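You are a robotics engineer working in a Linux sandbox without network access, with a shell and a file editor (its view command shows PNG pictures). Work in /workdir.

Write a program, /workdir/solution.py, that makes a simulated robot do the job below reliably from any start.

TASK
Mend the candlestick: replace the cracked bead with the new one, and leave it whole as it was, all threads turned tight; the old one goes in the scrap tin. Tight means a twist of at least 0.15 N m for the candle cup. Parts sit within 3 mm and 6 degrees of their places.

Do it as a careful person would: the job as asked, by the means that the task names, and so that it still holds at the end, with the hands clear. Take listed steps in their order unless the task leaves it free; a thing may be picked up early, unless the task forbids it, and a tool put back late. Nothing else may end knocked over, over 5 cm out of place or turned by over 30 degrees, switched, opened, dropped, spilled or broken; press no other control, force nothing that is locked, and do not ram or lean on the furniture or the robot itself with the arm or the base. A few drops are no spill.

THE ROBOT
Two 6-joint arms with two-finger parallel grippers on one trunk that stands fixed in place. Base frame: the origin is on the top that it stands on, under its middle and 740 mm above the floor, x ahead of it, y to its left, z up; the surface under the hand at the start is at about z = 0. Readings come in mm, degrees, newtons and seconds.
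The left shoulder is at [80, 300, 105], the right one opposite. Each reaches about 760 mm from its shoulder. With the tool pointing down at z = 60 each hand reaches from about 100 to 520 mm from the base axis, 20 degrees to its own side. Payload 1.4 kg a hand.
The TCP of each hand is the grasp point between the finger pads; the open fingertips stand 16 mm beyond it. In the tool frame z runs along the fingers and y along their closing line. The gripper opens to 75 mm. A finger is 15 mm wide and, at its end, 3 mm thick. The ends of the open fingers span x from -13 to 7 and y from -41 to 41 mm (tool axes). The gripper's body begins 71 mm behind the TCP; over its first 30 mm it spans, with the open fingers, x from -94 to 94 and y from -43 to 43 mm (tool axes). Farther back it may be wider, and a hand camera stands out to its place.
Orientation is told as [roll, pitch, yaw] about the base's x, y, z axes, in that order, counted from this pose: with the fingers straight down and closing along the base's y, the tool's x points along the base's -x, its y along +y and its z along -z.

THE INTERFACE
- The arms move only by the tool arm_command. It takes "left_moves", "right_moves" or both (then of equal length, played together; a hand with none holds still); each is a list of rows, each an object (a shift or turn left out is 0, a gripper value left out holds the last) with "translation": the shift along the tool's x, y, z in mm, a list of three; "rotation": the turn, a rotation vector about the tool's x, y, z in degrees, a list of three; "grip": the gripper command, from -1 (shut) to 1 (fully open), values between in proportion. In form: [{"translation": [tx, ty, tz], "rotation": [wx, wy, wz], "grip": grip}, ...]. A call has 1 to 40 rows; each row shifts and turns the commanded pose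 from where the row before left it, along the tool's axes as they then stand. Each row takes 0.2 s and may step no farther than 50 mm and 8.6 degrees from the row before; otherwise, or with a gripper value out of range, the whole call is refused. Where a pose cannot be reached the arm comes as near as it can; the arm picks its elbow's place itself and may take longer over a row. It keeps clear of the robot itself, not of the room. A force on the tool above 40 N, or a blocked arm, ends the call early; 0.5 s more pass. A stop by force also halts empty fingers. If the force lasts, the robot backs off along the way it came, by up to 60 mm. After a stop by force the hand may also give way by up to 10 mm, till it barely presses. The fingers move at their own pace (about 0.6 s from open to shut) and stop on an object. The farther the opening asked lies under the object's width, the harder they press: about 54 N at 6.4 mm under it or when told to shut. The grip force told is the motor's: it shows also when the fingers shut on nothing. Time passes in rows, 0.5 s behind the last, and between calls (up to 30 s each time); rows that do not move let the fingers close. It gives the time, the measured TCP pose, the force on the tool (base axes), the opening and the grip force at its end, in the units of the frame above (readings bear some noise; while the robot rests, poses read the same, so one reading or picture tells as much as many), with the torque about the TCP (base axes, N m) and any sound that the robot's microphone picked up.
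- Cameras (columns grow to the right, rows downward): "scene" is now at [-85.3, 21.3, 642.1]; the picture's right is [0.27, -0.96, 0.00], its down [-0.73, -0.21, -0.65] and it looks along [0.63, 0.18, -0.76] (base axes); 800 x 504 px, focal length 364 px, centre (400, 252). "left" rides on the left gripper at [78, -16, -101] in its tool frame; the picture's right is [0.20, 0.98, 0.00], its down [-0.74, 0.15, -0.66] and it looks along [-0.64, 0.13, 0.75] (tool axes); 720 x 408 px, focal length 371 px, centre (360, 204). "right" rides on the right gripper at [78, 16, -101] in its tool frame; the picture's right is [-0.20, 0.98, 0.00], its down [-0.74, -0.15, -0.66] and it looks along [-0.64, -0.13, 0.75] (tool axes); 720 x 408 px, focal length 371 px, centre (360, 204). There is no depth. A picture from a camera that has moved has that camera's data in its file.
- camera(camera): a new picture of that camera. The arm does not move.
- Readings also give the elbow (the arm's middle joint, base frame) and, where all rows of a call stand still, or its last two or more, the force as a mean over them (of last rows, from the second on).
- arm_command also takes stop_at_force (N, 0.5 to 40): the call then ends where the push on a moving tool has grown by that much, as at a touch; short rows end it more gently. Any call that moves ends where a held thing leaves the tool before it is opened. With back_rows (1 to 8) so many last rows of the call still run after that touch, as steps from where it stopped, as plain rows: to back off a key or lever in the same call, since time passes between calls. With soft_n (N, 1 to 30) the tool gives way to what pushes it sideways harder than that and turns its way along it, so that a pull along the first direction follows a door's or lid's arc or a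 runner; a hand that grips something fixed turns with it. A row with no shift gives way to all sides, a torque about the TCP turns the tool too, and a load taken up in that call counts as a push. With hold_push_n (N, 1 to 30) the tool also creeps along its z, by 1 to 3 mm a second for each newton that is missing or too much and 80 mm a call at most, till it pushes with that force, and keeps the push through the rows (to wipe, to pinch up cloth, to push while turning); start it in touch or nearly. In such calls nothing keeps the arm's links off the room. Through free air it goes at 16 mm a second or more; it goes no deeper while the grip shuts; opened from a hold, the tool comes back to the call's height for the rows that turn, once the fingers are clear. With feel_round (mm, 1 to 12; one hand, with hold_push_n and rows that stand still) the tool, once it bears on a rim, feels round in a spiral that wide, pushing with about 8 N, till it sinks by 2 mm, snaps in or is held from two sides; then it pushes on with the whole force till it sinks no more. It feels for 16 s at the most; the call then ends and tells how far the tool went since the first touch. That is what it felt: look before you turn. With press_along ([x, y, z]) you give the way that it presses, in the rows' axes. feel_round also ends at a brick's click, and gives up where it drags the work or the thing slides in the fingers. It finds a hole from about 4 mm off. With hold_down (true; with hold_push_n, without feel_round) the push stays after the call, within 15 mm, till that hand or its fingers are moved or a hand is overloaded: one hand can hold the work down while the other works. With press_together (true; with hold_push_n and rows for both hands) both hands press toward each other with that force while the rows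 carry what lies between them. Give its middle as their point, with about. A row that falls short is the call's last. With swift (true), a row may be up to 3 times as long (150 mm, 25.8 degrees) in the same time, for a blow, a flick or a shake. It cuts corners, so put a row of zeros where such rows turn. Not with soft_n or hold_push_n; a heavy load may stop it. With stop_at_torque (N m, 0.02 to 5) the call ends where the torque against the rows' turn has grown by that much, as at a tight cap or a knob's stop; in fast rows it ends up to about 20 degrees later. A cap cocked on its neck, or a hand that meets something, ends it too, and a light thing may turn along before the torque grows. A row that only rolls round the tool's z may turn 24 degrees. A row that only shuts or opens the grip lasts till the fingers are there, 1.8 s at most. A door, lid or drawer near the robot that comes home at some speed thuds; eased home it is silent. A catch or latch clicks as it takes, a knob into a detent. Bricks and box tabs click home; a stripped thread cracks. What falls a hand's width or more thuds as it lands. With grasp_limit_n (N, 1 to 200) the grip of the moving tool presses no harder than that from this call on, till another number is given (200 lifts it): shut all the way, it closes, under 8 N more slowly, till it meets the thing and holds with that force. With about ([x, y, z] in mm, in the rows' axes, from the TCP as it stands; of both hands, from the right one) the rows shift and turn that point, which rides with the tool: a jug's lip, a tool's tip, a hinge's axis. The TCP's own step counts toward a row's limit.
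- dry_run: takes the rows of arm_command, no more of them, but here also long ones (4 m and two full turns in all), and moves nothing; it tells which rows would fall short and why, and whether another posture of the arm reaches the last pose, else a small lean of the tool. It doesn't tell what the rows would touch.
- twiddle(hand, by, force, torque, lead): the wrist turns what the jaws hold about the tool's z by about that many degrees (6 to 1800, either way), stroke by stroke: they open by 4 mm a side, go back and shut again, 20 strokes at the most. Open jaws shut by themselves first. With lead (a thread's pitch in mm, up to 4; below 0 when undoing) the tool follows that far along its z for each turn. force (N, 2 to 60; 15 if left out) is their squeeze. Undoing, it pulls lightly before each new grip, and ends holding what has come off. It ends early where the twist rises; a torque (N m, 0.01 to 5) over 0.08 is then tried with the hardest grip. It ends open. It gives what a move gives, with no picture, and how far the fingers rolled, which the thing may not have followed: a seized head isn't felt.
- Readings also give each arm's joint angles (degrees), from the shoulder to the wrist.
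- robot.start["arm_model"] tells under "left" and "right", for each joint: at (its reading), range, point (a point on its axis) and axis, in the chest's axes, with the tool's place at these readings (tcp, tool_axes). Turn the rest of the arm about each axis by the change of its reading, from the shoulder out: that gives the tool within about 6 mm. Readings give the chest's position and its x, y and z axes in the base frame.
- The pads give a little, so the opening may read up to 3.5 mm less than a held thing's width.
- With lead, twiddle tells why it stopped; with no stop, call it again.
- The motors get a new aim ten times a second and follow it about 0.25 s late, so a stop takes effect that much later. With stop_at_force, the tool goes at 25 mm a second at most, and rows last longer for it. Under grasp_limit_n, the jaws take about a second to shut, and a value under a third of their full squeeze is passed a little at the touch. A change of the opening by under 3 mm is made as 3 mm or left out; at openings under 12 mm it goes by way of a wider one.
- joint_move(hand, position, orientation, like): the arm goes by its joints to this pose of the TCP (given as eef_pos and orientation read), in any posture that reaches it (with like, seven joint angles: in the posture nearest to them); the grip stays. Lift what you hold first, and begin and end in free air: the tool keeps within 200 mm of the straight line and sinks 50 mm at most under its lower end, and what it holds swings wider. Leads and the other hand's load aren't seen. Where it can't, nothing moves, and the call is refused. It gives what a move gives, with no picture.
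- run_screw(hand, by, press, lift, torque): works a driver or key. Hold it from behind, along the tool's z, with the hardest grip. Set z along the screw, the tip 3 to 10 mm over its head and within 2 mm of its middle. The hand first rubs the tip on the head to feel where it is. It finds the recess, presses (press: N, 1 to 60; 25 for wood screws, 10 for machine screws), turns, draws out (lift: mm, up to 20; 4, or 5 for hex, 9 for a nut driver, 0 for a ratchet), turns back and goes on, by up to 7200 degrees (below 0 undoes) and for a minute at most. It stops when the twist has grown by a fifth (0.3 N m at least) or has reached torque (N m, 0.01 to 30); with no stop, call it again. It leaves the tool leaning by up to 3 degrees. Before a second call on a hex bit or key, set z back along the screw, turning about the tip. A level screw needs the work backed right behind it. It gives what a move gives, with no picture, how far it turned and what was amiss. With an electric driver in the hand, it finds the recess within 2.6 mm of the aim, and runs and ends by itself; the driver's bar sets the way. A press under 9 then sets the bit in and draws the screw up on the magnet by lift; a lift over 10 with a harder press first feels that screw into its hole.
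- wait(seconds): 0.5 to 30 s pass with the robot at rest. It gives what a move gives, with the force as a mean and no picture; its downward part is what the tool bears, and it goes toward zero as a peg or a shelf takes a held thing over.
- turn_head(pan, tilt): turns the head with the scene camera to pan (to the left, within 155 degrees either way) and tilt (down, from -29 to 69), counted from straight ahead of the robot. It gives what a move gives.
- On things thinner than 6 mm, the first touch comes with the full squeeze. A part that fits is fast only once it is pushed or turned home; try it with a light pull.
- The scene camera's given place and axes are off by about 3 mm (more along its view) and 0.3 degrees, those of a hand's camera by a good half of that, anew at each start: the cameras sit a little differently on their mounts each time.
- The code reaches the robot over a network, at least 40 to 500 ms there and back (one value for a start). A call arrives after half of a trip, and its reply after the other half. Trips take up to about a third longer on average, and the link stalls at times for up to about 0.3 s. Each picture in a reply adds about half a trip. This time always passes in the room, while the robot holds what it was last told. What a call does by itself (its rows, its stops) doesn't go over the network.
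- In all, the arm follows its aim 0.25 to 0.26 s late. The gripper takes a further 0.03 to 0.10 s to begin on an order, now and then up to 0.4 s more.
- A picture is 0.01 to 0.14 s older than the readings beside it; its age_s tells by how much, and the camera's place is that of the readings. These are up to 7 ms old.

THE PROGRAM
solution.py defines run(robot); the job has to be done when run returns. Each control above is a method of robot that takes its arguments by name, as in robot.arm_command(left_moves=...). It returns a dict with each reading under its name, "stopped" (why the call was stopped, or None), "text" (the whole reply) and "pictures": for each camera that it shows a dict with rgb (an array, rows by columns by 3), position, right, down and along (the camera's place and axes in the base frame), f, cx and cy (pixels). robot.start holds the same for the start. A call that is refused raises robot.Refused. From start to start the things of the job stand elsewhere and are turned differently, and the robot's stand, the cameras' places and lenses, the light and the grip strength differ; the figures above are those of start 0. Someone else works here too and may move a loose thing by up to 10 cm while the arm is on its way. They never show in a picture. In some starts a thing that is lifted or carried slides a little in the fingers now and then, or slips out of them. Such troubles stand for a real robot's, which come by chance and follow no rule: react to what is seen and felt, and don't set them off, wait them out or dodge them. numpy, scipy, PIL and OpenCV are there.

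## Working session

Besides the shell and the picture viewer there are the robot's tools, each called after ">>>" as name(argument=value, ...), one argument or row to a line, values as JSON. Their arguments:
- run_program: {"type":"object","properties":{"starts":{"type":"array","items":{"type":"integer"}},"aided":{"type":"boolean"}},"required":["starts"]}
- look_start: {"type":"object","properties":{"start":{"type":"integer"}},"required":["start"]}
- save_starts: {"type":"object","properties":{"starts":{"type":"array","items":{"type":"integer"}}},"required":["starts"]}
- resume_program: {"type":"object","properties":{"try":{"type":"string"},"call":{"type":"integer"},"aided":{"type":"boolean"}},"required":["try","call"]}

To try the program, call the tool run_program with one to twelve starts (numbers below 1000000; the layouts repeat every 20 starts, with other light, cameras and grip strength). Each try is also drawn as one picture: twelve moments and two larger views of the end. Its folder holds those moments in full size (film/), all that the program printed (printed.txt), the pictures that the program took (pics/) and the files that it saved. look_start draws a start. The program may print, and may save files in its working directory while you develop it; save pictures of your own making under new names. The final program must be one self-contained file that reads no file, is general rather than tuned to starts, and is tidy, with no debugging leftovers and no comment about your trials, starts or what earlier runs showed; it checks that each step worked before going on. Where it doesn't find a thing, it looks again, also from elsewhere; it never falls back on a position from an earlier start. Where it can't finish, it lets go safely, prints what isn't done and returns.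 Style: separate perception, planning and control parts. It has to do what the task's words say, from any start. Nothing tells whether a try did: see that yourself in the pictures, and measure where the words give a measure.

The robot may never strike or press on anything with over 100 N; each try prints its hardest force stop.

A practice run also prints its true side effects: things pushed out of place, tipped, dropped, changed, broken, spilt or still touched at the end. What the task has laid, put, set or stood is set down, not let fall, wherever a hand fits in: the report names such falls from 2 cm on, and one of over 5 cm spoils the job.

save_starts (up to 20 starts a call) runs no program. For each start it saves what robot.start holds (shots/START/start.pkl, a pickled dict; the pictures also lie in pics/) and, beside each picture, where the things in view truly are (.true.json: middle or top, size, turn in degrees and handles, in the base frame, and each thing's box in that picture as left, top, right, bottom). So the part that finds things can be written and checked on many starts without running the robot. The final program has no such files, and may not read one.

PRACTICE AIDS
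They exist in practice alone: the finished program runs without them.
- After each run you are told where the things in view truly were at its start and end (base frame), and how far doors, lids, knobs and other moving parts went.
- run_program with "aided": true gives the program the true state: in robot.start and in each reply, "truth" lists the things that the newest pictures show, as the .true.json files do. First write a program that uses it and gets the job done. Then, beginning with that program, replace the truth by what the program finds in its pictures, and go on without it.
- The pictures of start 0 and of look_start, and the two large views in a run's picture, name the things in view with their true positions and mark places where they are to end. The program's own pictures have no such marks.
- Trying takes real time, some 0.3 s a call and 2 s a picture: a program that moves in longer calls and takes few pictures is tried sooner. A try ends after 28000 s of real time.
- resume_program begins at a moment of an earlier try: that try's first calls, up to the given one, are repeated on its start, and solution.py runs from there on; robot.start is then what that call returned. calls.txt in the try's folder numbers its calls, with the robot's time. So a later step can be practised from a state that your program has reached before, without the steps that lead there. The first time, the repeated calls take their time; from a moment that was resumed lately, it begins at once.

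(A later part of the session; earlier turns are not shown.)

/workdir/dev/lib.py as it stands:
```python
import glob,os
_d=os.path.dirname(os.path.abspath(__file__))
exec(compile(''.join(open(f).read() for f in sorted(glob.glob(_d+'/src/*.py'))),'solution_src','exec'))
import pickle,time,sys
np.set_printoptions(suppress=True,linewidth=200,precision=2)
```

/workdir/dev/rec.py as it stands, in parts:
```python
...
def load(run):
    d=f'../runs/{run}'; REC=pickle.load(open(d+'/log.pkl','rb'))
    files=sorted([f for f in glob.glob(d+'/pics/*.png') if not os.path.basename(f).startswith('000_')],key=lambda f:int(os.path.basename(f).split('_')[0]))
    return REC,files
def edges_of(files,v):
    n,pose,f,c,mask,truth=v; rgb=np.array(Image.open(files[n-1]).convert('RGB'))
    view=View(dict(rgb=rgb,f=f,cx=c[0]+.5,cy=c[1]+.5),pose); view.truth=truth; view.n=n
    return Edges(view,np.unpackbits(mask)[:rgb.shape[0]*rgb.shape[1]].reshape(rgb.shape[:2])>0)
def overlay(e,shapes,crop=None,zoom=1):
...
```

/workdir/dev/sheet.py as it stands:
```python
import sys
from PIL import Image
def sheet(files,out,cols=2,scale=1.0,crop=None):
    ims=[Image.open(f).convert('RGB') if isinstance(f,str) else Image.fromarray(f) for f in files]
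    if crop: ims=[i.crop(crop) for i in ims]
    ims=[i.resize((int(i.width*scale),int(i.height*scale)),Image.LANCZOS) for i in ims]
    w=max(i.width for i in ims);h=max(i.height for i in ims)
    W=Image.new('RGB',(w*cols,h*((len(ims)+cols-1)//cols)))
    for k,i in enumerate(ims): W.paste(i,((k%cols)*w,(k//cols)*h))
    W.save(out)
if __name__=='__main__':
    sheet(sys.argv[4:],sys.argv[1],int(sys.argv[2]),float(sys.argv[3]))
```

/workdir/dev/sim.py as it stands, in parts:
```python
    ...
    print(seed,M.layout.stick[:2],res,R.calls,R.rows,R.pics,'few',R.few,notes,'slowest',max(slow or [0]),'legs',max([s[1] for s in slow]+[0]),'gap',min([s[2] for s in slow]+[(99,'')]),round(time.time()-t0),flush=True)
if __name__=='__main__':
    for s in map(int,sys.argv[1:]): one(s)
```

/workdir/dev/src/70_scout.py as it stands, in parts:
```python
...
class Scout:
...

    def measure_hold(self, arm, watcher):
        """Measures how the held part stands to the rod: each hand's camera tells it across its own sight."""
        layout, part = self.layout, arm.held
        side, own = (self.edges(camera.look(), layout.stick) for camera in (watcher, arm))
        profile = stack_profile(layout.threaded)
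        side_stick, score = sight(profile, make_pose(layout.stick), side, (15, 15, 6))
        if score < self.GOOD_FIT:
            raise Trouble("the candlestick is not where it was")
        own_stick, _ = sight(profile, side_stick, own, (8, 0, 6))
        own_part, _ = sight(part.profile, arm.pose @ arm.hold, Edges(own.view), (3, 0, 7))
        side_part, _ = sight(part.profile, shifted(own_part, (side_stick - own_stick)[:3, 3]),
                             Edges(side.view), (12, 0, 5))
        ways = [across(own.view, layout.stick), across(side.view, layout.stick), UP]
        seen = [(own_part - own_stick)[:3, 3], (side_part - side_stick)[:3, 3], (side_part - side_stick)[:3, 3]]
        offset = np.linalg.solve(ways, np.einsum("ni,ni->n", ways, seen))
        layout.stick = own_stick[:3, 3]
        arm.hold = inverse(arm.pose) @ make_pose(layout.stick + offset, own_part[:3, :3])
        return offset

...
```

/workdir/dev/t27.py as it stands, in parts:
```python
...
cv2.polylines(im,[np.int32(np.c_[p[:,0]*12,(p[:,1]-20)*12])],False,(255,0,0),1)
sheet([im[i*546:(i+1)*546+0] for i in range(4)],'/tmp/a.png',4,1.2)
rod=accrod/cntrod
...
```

```bash
cd /workdir/dev; cat > t26.py <<'E'
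from rec import *
def groups(run):
    REC,files=load(run); F=[f for f in REC['fits'] if f['who']=='measure_hold']; G=[]; i=0
    while i+3<len(F):
        if F[i]['views'][0][0]==F[i+3]['views'][0][0]: G.append((files,F[i:i+4])); i+=4
        else: i+=1
    return G
if __name__=='__main__':
    ims=[]
    for arg in sys.argv[1:]:
        run,n=arg.split(':')
        for files,(a,b,c,d) in groups(run):
            if a['views'][0][0]==int(n):
                for s,p in((a,d),(b,c)):
                    e=edges_of(files,s['views'][0]); ims.append(overlay(e,[(s['profile'],s['pose'],(0,255,255)),(p['profile'],p['pose'],(255,255,0))],(s['pose'][:3,3]+[0,0,110 if s is a else 165],200,380),2))
    sheet(ims,'/tmp/a.png',8,.6)
E
python t26.py 031_start2:81 031_start3:61 031_start5:64 031_start12:67; for s in 2 3 5 12; do echo == $s; grep -E "offset|passes|Trouble|>>|!!" ../runs/031_start$s/printed.txt | cut -c1-130 | head -24; done
```

```text
== 2
   >> foot 221 [193.0, 152.0, 85.0] [194.0, 157.0, 87.0] 2
   >> foot 222 [194.0, 157.0, 87.0] [194.0, 158.0, 88.0] 3
   >> foot 223 [194.0, 158.0, 88.0] [194.0, 158.0, 88.0] 3
   >> foot 224 [194.0, 158.0, 88.0] [194.0, 158.0, 88.0] 3
   >> foot 225 [194.0, 158.0, 88.0] [194.0, 158.0, 87.0] 3
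   >> foot 226 [194.0, 158.0, 87.0] [194.0, 158.0, 87.0] 3
   >> foot 227 [194.0, 158.0, 87.0] [186.0, 144.0, 85.0] 0
   offset [  9.7  16.2 177.3] ('true', array([ 7., 16.]), 177.0, 3) hold [ 4.2 -0.3 -3.3]
   offset [ -0.6   1.1 172.2] ('true', array([-2.,  1.]), 179.0, 2) hold [-1.8  0.9  9.8]
   passes 0 [-2.3  4.4 -6.9]
   >> foot 278 [186.0, 144.0, 85.0] [187.0, 142.0, 85.0] 0
   offset [ -0.8  -1.8 179.1] ('true', array([-7., -1.]), 178.0, 2) hold [-4.   1.6 12.4]
   >> foot 323 [187.0, 142.0, 85.0] [183.0, 145.0, 88.0] 3
   passes 16 [-4.1  4.4 -6. ]
   >> foot 324 [183.0, 145.0, 88.0] [187.0, 142.0, 85.0] 0
   offset [ -0.5   0.2 182.3] ('true', array([-3.,  1.]), 178.0, 0) hold [-2.9  0.3  5.1]
   passes 1 [ 0.2 -0.4 -9.1]
   offset [  6.2  -0.6 173.5] ('true', array([2., 0.]), 172.0, 2) hold [-1.2  1.7 10.7]
   offset [  0.8   0.8 176.1] ('true', array([-5.,  1.]), 175.0, 2) hold [-2.9  1.7 10.3]
Trouble: the upper collar did not find the rod.
   offset [ -5.1   6.9 174.3] ('true', array([-7.,  7.]), 173.0, 2) hold [ 1.2  0.7 10.8]
   offset [  3.9  -0.6 177.8] ('true', array([-2.,  0.]), 177.0, 2) hold [-1.8  1.4 12.2]
   offset [  0.8  -0.7 178.6] ('true', array([-5.,  0.]), 178.0, 2) hold [-4.3  1.6 10.2]
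Trouble: the upper collar did not find the rod.
== 3
   >> foot 221 [127.0, 107.0, 85.0] [126.0, 112.0, 87.0] 3
   >> foot 222 [126.0, 112.0, 87.0] [126.0, 113.0, 88.0] 3
   >> foot 223 [126.0, 113.0, 88.0] [125.0, 113.0, 88.0] 3
   >> foot 224 [125.0, 113.0, 88.0] [126.0, 113.0, 87.0] 3
   >> foot 225 [126.0, 113.0, 87.0] [126.0, 113.0, 87.0] 3
   >> foot 226 [126.0, 113.0, 87.0] [127.0, 114.0, 88.0] 3
   >> foot 227 [127.0, 114.0, 88.0] [117.0, 100.0, 85.0] 0
   !! 269 629.0 stopped in row 6 (left hand): the held thing left the tool; the commanded pose is now the measured one None twist 
Trouble: stopped in row 6 (left hand): the held thing left the tool; the commanded pose is now the measured one.
   offset [  2.9  -0.8 184.1] ('true', array([-1.,  3.]), 179.0, 6) hold [-0.6 -1.7  3.3]
   >> foot 310 [117.0, 100.0, 85.0] [117.0, 98.0, 86.0] 1
Trouble: the new bead did not find the rod.
   offset [  1.6  -6.3 171.8] ('true', array([-3., -1.]), 171.0, 9) hold [-0.6 -1.4  2.9]
   offset [ -2.8   6.6 180.3] ('true', array([-4.,  6.]), 177.0, 8) hold [ 0.4 -0.7  6.3]
   offset [  5.9  -6.2 181.4] ('true', array([ 1., -1.]), 175.0, 8) hold [-0.9 -1.   2.3]
Trouble: the new bead did not find the rod.
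== 5
   >> foot 192 [313.0, 192.0, 85.0] [313.0, 194.0, 85.0] 0
   >> foot 205 [313.0, 194.0, 85.0] [317.0, 194.0, 87.0] 2
   >> foot 206 [317.0, 194.0, 87.0] [317.0, 194.0, 87.0] 2
   >> foot 207 [317.0, 194.0, 87.0] [317.0, 194.0, 87.0] 2
   >> foot 208 [317.0, 194.0, 87.0] [317.0, 194.0, 87.0] 2
   >> foot 209 [317.0, 194.0, 87.0] [317.0, 194.0, 87.0] 3
   >> foot 210 [317.0, 194.0, 87.0] [318.0, 195.0, 87.0] 3
Trouble: the jaws missed the lower collar.
   >> foot 211 [318.0, 195.0, 87.0] [317.0, 192.0, 87.0] 3
   >> foot 212 [317.0, 192.0, 87.0] [315.0, 194.0, 85.0] 0
   >> foot 239 [315.0, 194.0, 85.0] [317.0, 197.0, 87.0] 2
   >> foot 240 [317.0, 197.0, 87.0] [318.0, 199.0, 88.0] 4
   >> foot 241 [318.0, 199.0, 88.0] [318.0, 199.0, 88.0] 4
   >> foot 242 [318.0, 199.0, 88.0] [317.0, 199.0, 87.0] 3
   >> foot 243 [317.0, 199.0, 87.0] [317.0, 199.0, 87.0] 3
   >> foot 244 [317.0, 199.0, 87.0] [320.0, 197.0, 88.0] 3
   >> foot 245 [320.0, 197.0, 88.0] [312.0, 189.0, 85.0] 0
   offset [ -7.6  -3.3 181.9] ('true', array([ 6., 10.]), 179.0, 0) hold [-8.1  2.3  5.8]
   offset [ -5.4  -3.4 170.6] ('true', array([13., 15.]), 175.0, 0) hold [-6.   0.6  8.4]
   offset [ -3.7  -1.1 174.5] ('true', array([17., 20.]), 181.0, 0) hold [-2.5  0.7 10.7]
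   passes 0 [ -6.6   2.8 -12.7]
   >> foot 281 [312.0, 189.0, 85.0] [316.0, 185.0, 87.0] 3
Trouble: the new bead did not go down the rod.
   >> foot 282 [316.0, 185.0, 87.0] [313.0, 187.0, 85.0] 0
== 12
   >> foot 220 [235.0, 59.0, 85.0] [237.0, 62.0, 86.0] 2
   >> foot 221 [237.0, 62.0, 86.0] [237.0, 62.0, 86.0] 2
   >> foot 222 [237.0, 62.0, 86.0] [237.0, 62.0, 86.0] 2
   >> foot 223 [237.0, 62.0, 86.0] [237.0, 62.0, 87.0] 2
   >> foot 224 [237.0, 62.0, 87.0] [237.0, 62.0, 87.0] 2
   >> foot 226 [237.0, 62.0, 87.0] [233.0, 58.0, 85.0] 0
   offset [ -5.3  -2.  184.8] ('true', array([3., 5.]), 180.0, 1) hold [2.  1.5 2.6]
   offset [-16.4 -22.6 183.1] ('true', array([9., 8.]), 174.0, 1) hold [-7.   2.  10.7]
   offset [ -3.8  -1.9 174.9] ('true', array([25., 31.]), 169.0, 1) hold [-5.6  0.1  0.1]
   passes 0 [ -6.3   5.4 -10.6]
Trouble: the candlestick is not where it was.
   offset [ -0.2  -0.9 178.3] ('true', array([-4.,  1.]), 178.0, 1) hold [-2.7  0.7  9.6]
   passes 1 [ 2.3 -2.8 -6.3]
Trouble: the lower collar is not on the rod.
Trouble: the candlestick is not where it was.
```

View /tmp/a.png

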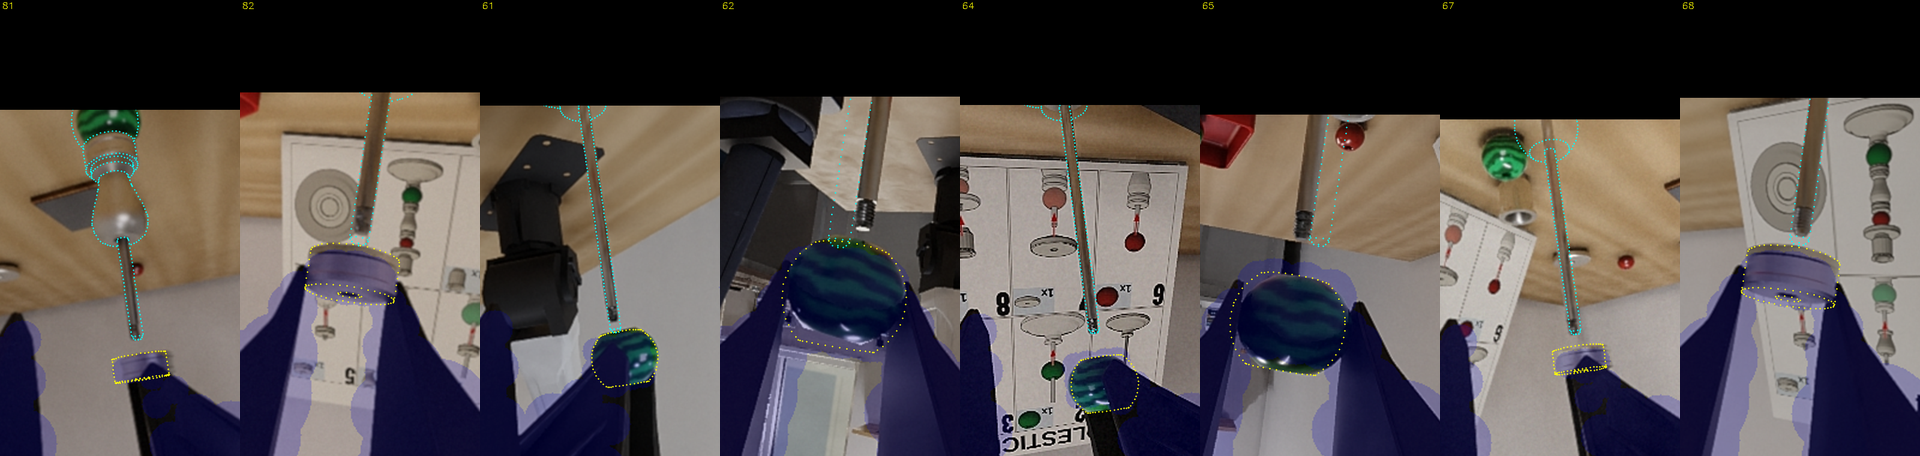

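```bash
cd /workdir/dev; cat > t29.py <<'E'
from t26 import *
ims=[]
for run,ns in (('031_start2',range(50,82)),('031_start12',[67])):
    for files,(a,b,c,d) in groups(run):
        if a['views'][0][0] in ns and 'bead' not in a['arms'][0][2]:
            for s in(a,b):
                e=edges_of(files,s['views'][0]); e.hidden[:]=False; ims.append(overlay(e,[],(a['pose'][:3,3]+[0,0,182],*( (90,76) if s is a else (150,127))),5 if s is a else 3))
sheet(ims[:6]+ims[-2:],'/tmp/a.png',4,1)
E
python t29.py; sed -n '/take_from_rod right/,/put_in_tin/p' ../runs/031_start2/printed.txt | cut -c1-150; grep -B7 -A2 "foot 205" ../runs/031_start5/printed.txt | cut -c1-150;  grep -B3 -A1 "foot 220" ../runs/031_start12/printed.txt | cut -c1-150
```

```text
[215 492s] take_from_rod right
   confirm_stick #[40] 0.40 at [181.6 155.6   1. ] d [6.2 9.4 0.9] turn  | candlestick foot err [-11.4   2.6   1. ] t0 y-61.0
   >> foot 221 [193.0, 152.0, 85.0] [194.0, 157.0, 87.0] 2
   >> foot 222 [194.0, 157.0, 87.0] [194.0, 158.0, 88.0] 3
   >> foot 223 [194.0, 158.0, 88.0] [194.0, 158.0, 88.0] 3
   >> foot 224 [194.0, 158.0, 88.0] [194.0, 158.0, 88.0] 3
   >> foot 225 [194.0, 158.0, 88.0] [194.0, 158.0, 87.0] 3
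[225 512s] _close_on right cracked bead 
   >> foot 226 [194.0, 158.0, 87.0] [194.0, 158.0, 87.0] 3
   width -2.1000000000000014
   >> foot 227 [194.0, 158.0, 87.0] [186.0, 144.0, 85.0] 0
[227 523s] put_in_tin right cracked bead
[191 464s] _close_on left baluster 
   >> foot 192 [313.0, 192.0, 85.0] [313.0, 194.0, 85.0] 0
   width -2.3000000000000007
[193 473s] park left baluster
   confirm_part #[38] 0.34 at [276.  508.2   0.2] d [ 0.2 -0.2  0.2] turn  | silver baluster err [-6.   1.2  0.2] t0 y-54.0
[200 488s] take_from_rod left
   confirm_stick #[39] 0.37 at [315.4 191.3  -2. ] d [2.5 0.7 1.1] turn  | candlestick foot err [ 2.4 -2.7 -2. ] t0 y-107.0
   >> foot 205 [313.0, 194.0, 85.0] [317.0, 194.0, 87.0] 2
   >> foot 206 [317.0, 194.0, 87.0] [317.0, 194.0, 87.0] 2
   >> foot 207 [317.0, 194.0, 87.0] [317.0, 194.0, 87.0] 2
   confirm_part #[40] 0.48 at [504.8 435.7  -5. ] d [ 0.1 -0.3 -5. ] turn  | silver collar err [-9.2  5.7 -5. ] t0 y-20.0
[214 468s] take_from_rod right
   confirm_stick #[41] 0.37 at [228.3  65.8   0.5] d [ 1.1  2.9 -0.6] turn  | candlestick foot err [-6.7  5.8  0.5] t0 y-77.0
   >> foot 220 [235.0, 59.0, 85.0] [237.0, 62.0, 86.0] 2
   >> foot 221 [237.0, 62.0, 86.0] [237.0, 62.0, 86.0] 2
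```

View /tmp/a.png

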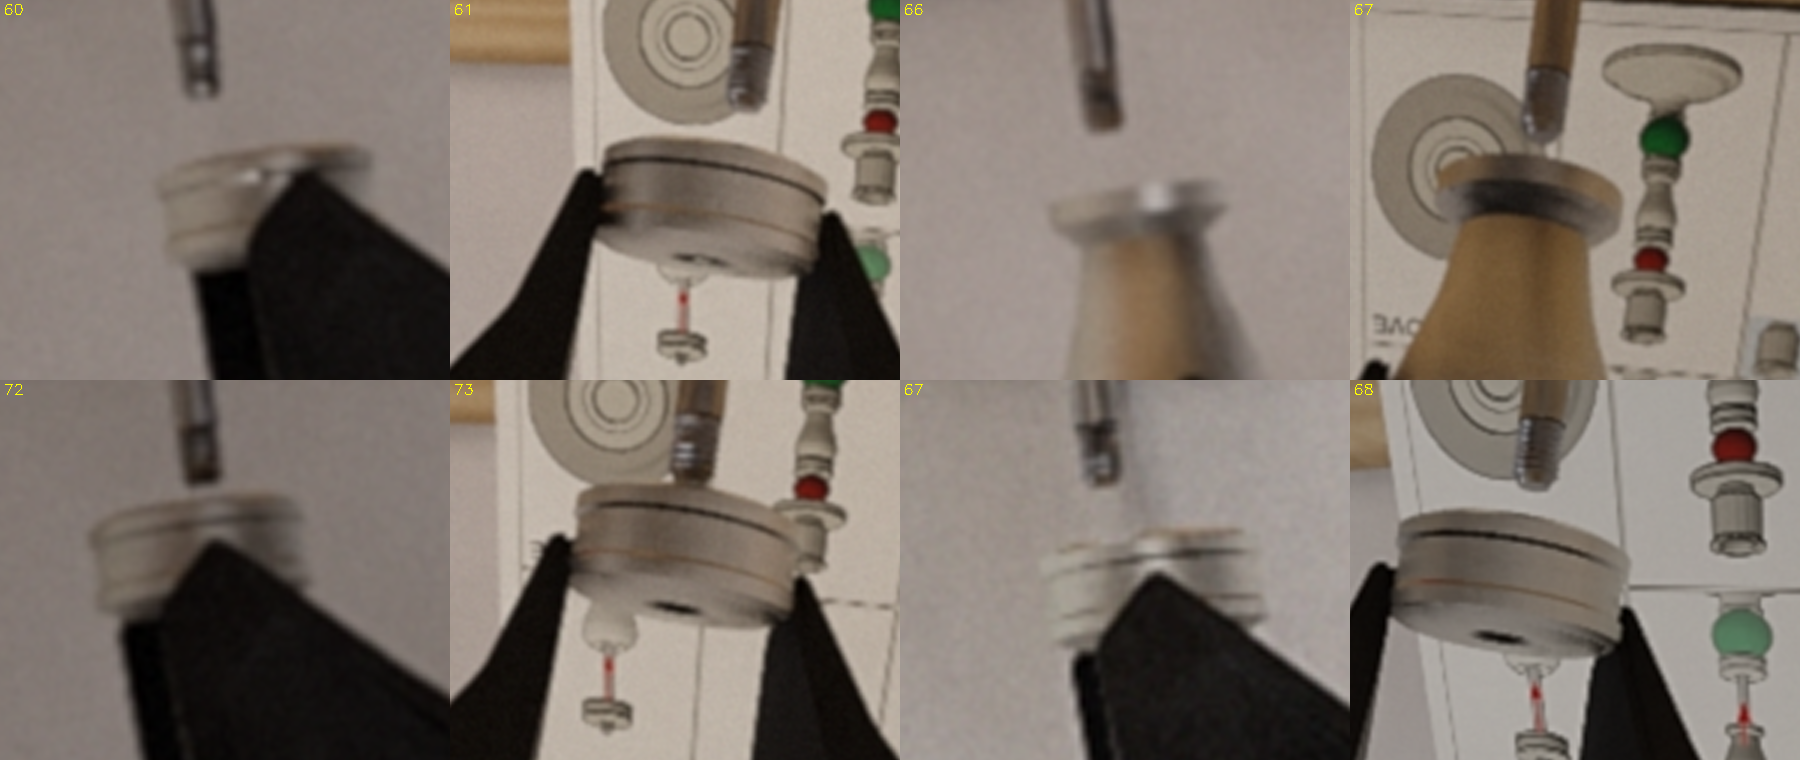

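```bash
cd /workdir/dev; ls -la . src exp; wc -l src/*.py; cat mk.sh mkr.sh ed.py
```

```text
.:
total 224
drwxr-xr-x 5 agent agent 4096 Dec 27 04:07 .
drwxr-xr-x 7 agent agent 4096 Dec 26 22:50 ..
-rw-r--r-- 1 agent agent 3629 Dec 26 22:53 ba.py
-rw-r--r-- 1 agent agent 2377 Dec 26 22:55 ba2.py
-rw-r--r-- 1 agent agent 1549 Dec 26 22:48 base.py
-rw-r--r-- 1 agent agent  929 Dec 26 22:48 e1.py
-rw-r--r-- 1 agent agent 1574 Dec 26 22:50 e2.py
-rw-r--r-- 1 agent agent  445 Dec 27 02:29 ed.py
drwxr-xr-x 2 agent agent 4096 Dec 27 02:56 exp
-rw-r--r-- 1 agent agent 2617 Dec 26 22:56 fitm.py
-rw-r--r-- 1 agent agent 1755 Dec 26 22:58 fitm2.py
-rw-r--r-- 1 agent agent 2661 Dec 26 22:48 kin.py
-rw-r--r-- 1 agent agent  249 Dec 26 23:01 lib.py
-rwxr-xr-x 1 agent agent  214 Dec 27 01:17 mk.sh
-rwxr-xr-x 1 agent agent  245 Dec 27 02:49 mkr.sh
-rw-r--r-- 1 agent agent  455 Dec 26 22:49 ov.py
-rw-r--r-- 1 agent agent 1173 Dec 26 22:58 plot.py
-rw-r--r-- 1 agent agent 1348 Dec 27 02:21 rec.py
-rw-r--r-- 1 agent agent  615 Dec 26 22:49 sheet.py
-rw-r--r-- 1 agent agent 4411 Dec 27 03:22 sim.py
-rw-r--r-- 1 agent agent  176 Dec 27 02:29 simall.sh
drwxr-xr-x 2 agent agent 4096 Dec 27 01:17 src
drwxr-xr-x 2 agent agent 4096 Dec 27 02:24 src_v1
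-rw-r--r-- 1 agent agent  280 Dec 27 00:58 t10.py
-rw-r--r-- 1 agent agent 1761 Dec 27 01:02 t11.py
-rw-r--r-- 1 agent agent  906 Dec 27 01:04 t12.py
-rw-r--r-- 1 agent agent  550 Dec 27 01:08 t13.py
-rw-r--r-- 1 agent agent  856 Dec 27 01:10 t14.py
-rw-r--r-- 1 agent agent 2592 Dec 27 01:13 t15.py
-rw-r--r-- 1 agent agent 1042 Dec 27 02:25 t16.py
-rw-r--r-- 1 agent agent  500 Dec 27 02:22 t17.py
-rw-r--r-- 1 agent agent  723 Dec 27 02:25 t18.py
-rw-r--r-- 1 agent agent 1418 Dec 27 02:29 t19.py
-rw-r--r-- 1 agent agent  280 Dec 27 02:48 t20.py
-rw-r--r-- 1 agent agent  943 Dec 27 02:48 t21.py
-rw-r--r-- 1 agent agent 2236 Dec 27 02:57 t22.py
-rw-r--r-- 1 agent agent 1659 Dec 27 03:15 t23.py
-rw-r--r-- 1 agent agent  463 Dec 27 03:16 t24.py
-rw-r--r-- 1 agent agent 3911 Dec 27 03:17 t25.py
-rw-r--r-- 1 agent agent  730 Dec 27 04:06 t26.py
-rw-r--r-- 1 agent agent 1885 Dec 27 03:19 t27.py
-rw-r--r-- 1 agent agent  562 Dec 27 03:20 t28.py
-rw-r--r-- 1 agent agent  446 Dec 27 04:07 t29.py
-rw-r--r-- 1 agent agent  916 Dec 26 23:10 t3.py
-rw-r--r-- 1 agent agent 1229 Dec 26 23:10 t4.py
-rw-r--r-- 1 agent agent 2106 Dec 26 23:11 t5.py
-rw-r--r-- 1 agent agent  296 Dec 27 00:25 t6.py
-rw-r--r-- 1 agent agent  541 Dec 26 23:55 t7.py
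-rw-r--r-- 1 agent agent  906 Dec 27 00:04 t8.py
-rw-r--r-- 1 agent agent  685 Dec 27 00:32 t9.py
-rw-r--r-- 1 agent agent 1165 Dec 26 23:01 t_cal.py
-rw-r--r-- 1 agent agent  872 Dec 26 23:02 t_tip.py
-rw-r--r-- 1 agent agent  975 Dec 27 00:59 t_tip2.py
-rwxr-xr-x 1 agent agent  104 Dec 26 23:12 x.sh
-rwxr-xr-x 1 agent agent   98 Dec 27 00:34 x2.sh

exp:
total 92
drwxr-xr-x 2 agent agent 4096 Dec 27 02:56 .
drwxr-xr-x 5 agent agent 4096 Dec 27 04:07 ..
-rw-r--r-- 1 agent agent  561 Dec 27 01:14 c2.py
-rw-r--r-- 1 agent agent 2602 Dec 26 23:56 common.py
-rw-r--r-- 1 agent agent 1262 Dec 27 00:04 e10.py
-rw-r--r-- 1 agent agent  771 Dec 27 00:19 e11.py
-rw-r--r-- 1 agent agent  970 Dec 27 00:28 e12.py
-rw-r--r-- 1 agent agent 1153 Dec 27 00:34 e13.py
-rw-r--r-- 1 agent agent 1526 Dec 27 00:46 e14.py
-rw-r--r-- 1 agent agent 1146 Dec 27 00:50 e15.py
-rw-r--r-- 1 agent agent 1555 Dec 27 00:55 e16.py
-rw-r--r-- 1 agent agent  605 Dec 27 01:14 e17.py
-rw-r--r-- 1 agent agent 1391 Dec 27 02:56 e18.py
-rw-r--r-- 1 agent agent 1785 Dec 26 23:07 e3.py
-rw-r--r-- 1 agent agent 1001 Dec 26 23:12 e4.py
-rw-r--r-- 1 agent agent 1027 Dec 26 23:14 e5.py
-rw-r--r-- 1 agent agent  825 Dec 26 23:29 e6.py
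-rw-r--r-- 1 agent agent 3769 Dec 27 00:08 e7.py
-rw-r--r-- 1 agent agent  883 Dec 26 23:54 e8.py
-rw-r--r-- 1 agent agent  887 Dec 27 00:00 e9.py
-rw-r--r-- 1 agent agent 3085 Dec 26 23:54 hand0.py
-rw-r--r-- 1 agent agent 7385 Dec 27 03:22 harness.py

src:
total 104
drwxr-xr-x 2 agent agent  4096 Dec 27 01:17 .
drwxr-xr-x 5 agent agent  4096 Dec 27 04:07 ..
-rw-r--r-- 1 agent agent  7582 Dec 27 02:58 10_geometry.py
-rw-r--r-- 1 agent agent  2691 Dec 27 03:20 15_parts.py
-rw-r--r-- 1 agent agent 15644 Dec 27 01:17 20_calibration.py
-rw-r--r-- 1 agent agent  6867 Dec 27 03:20 30_outlines.py
-rw-r--r-- 1 agent agent  5424 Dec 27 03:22 40_things.py
-rw-r--r-- 1 agent agent 15916 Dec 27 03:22 50_planning.py
-rw-r--r-- 1 agent agent  6856 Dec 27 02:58 60_arm.py
-rw-r--r-- 1 agent agent  9613 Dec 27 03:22 70_scout.py
-rw-r--r-- 1 agent agent 14667 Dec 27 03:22 80_job.py
  187 src/10_geometry.py
   64 src/15_parts.py
  294 src/20_calibration.py
  116 src/30_outlines.py
  111 src/40_things.py
  290 src/50_planning.py
  146 src/60_arm.py
  193 src/70_scout.py
  338 src/80_job.py
 1739 total
#!/bin/bash
cd /workdir/dev; python - "$@" <<'P'
import sys,glob
open('../solution.py','w').write('\n\n'.join(open(f).read() for f in sorted(glob.glob('src/*.py')))+''.join(open(f).read() for f in sys.argv[1:]))
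P
#!/bin/bash
# mkr.sh "('027_start3', 155)"  -> harness with resume
cd /workdir/dev; python - "$1" <<'P'
import sys
open('/tmp/h.py','w').write(open('exp/harness.py').read().replace('#RESUME#','RESUME = '+sys.argv[1]))
P
./mk.sh ${2:-} /tmp/h.py
def sub(f,a,b):
    f='/workdir/dev/src/'+f; s=open(f).read(); assert s.count(a)==1,(f,a,s.count(a)); open(f,'w').write(s.replace(a,b))
def between(f,a,b,new):
    f='/workdir/dev/src/'+f; s=open(f).read(); i=s.index(a); j=s.index(b,i) if b else len(s); open(f,'w').write(s[:i]+new+s[j:])
G,PA,CA,OU,TH,PL,AR,SC,JO='10_geometry.py 15_parts.py 20_calibration.py 30_outlines.py 40_things.py 50_planning.py 60_arm.py 70_scout.py 80_job.py'.split()
```

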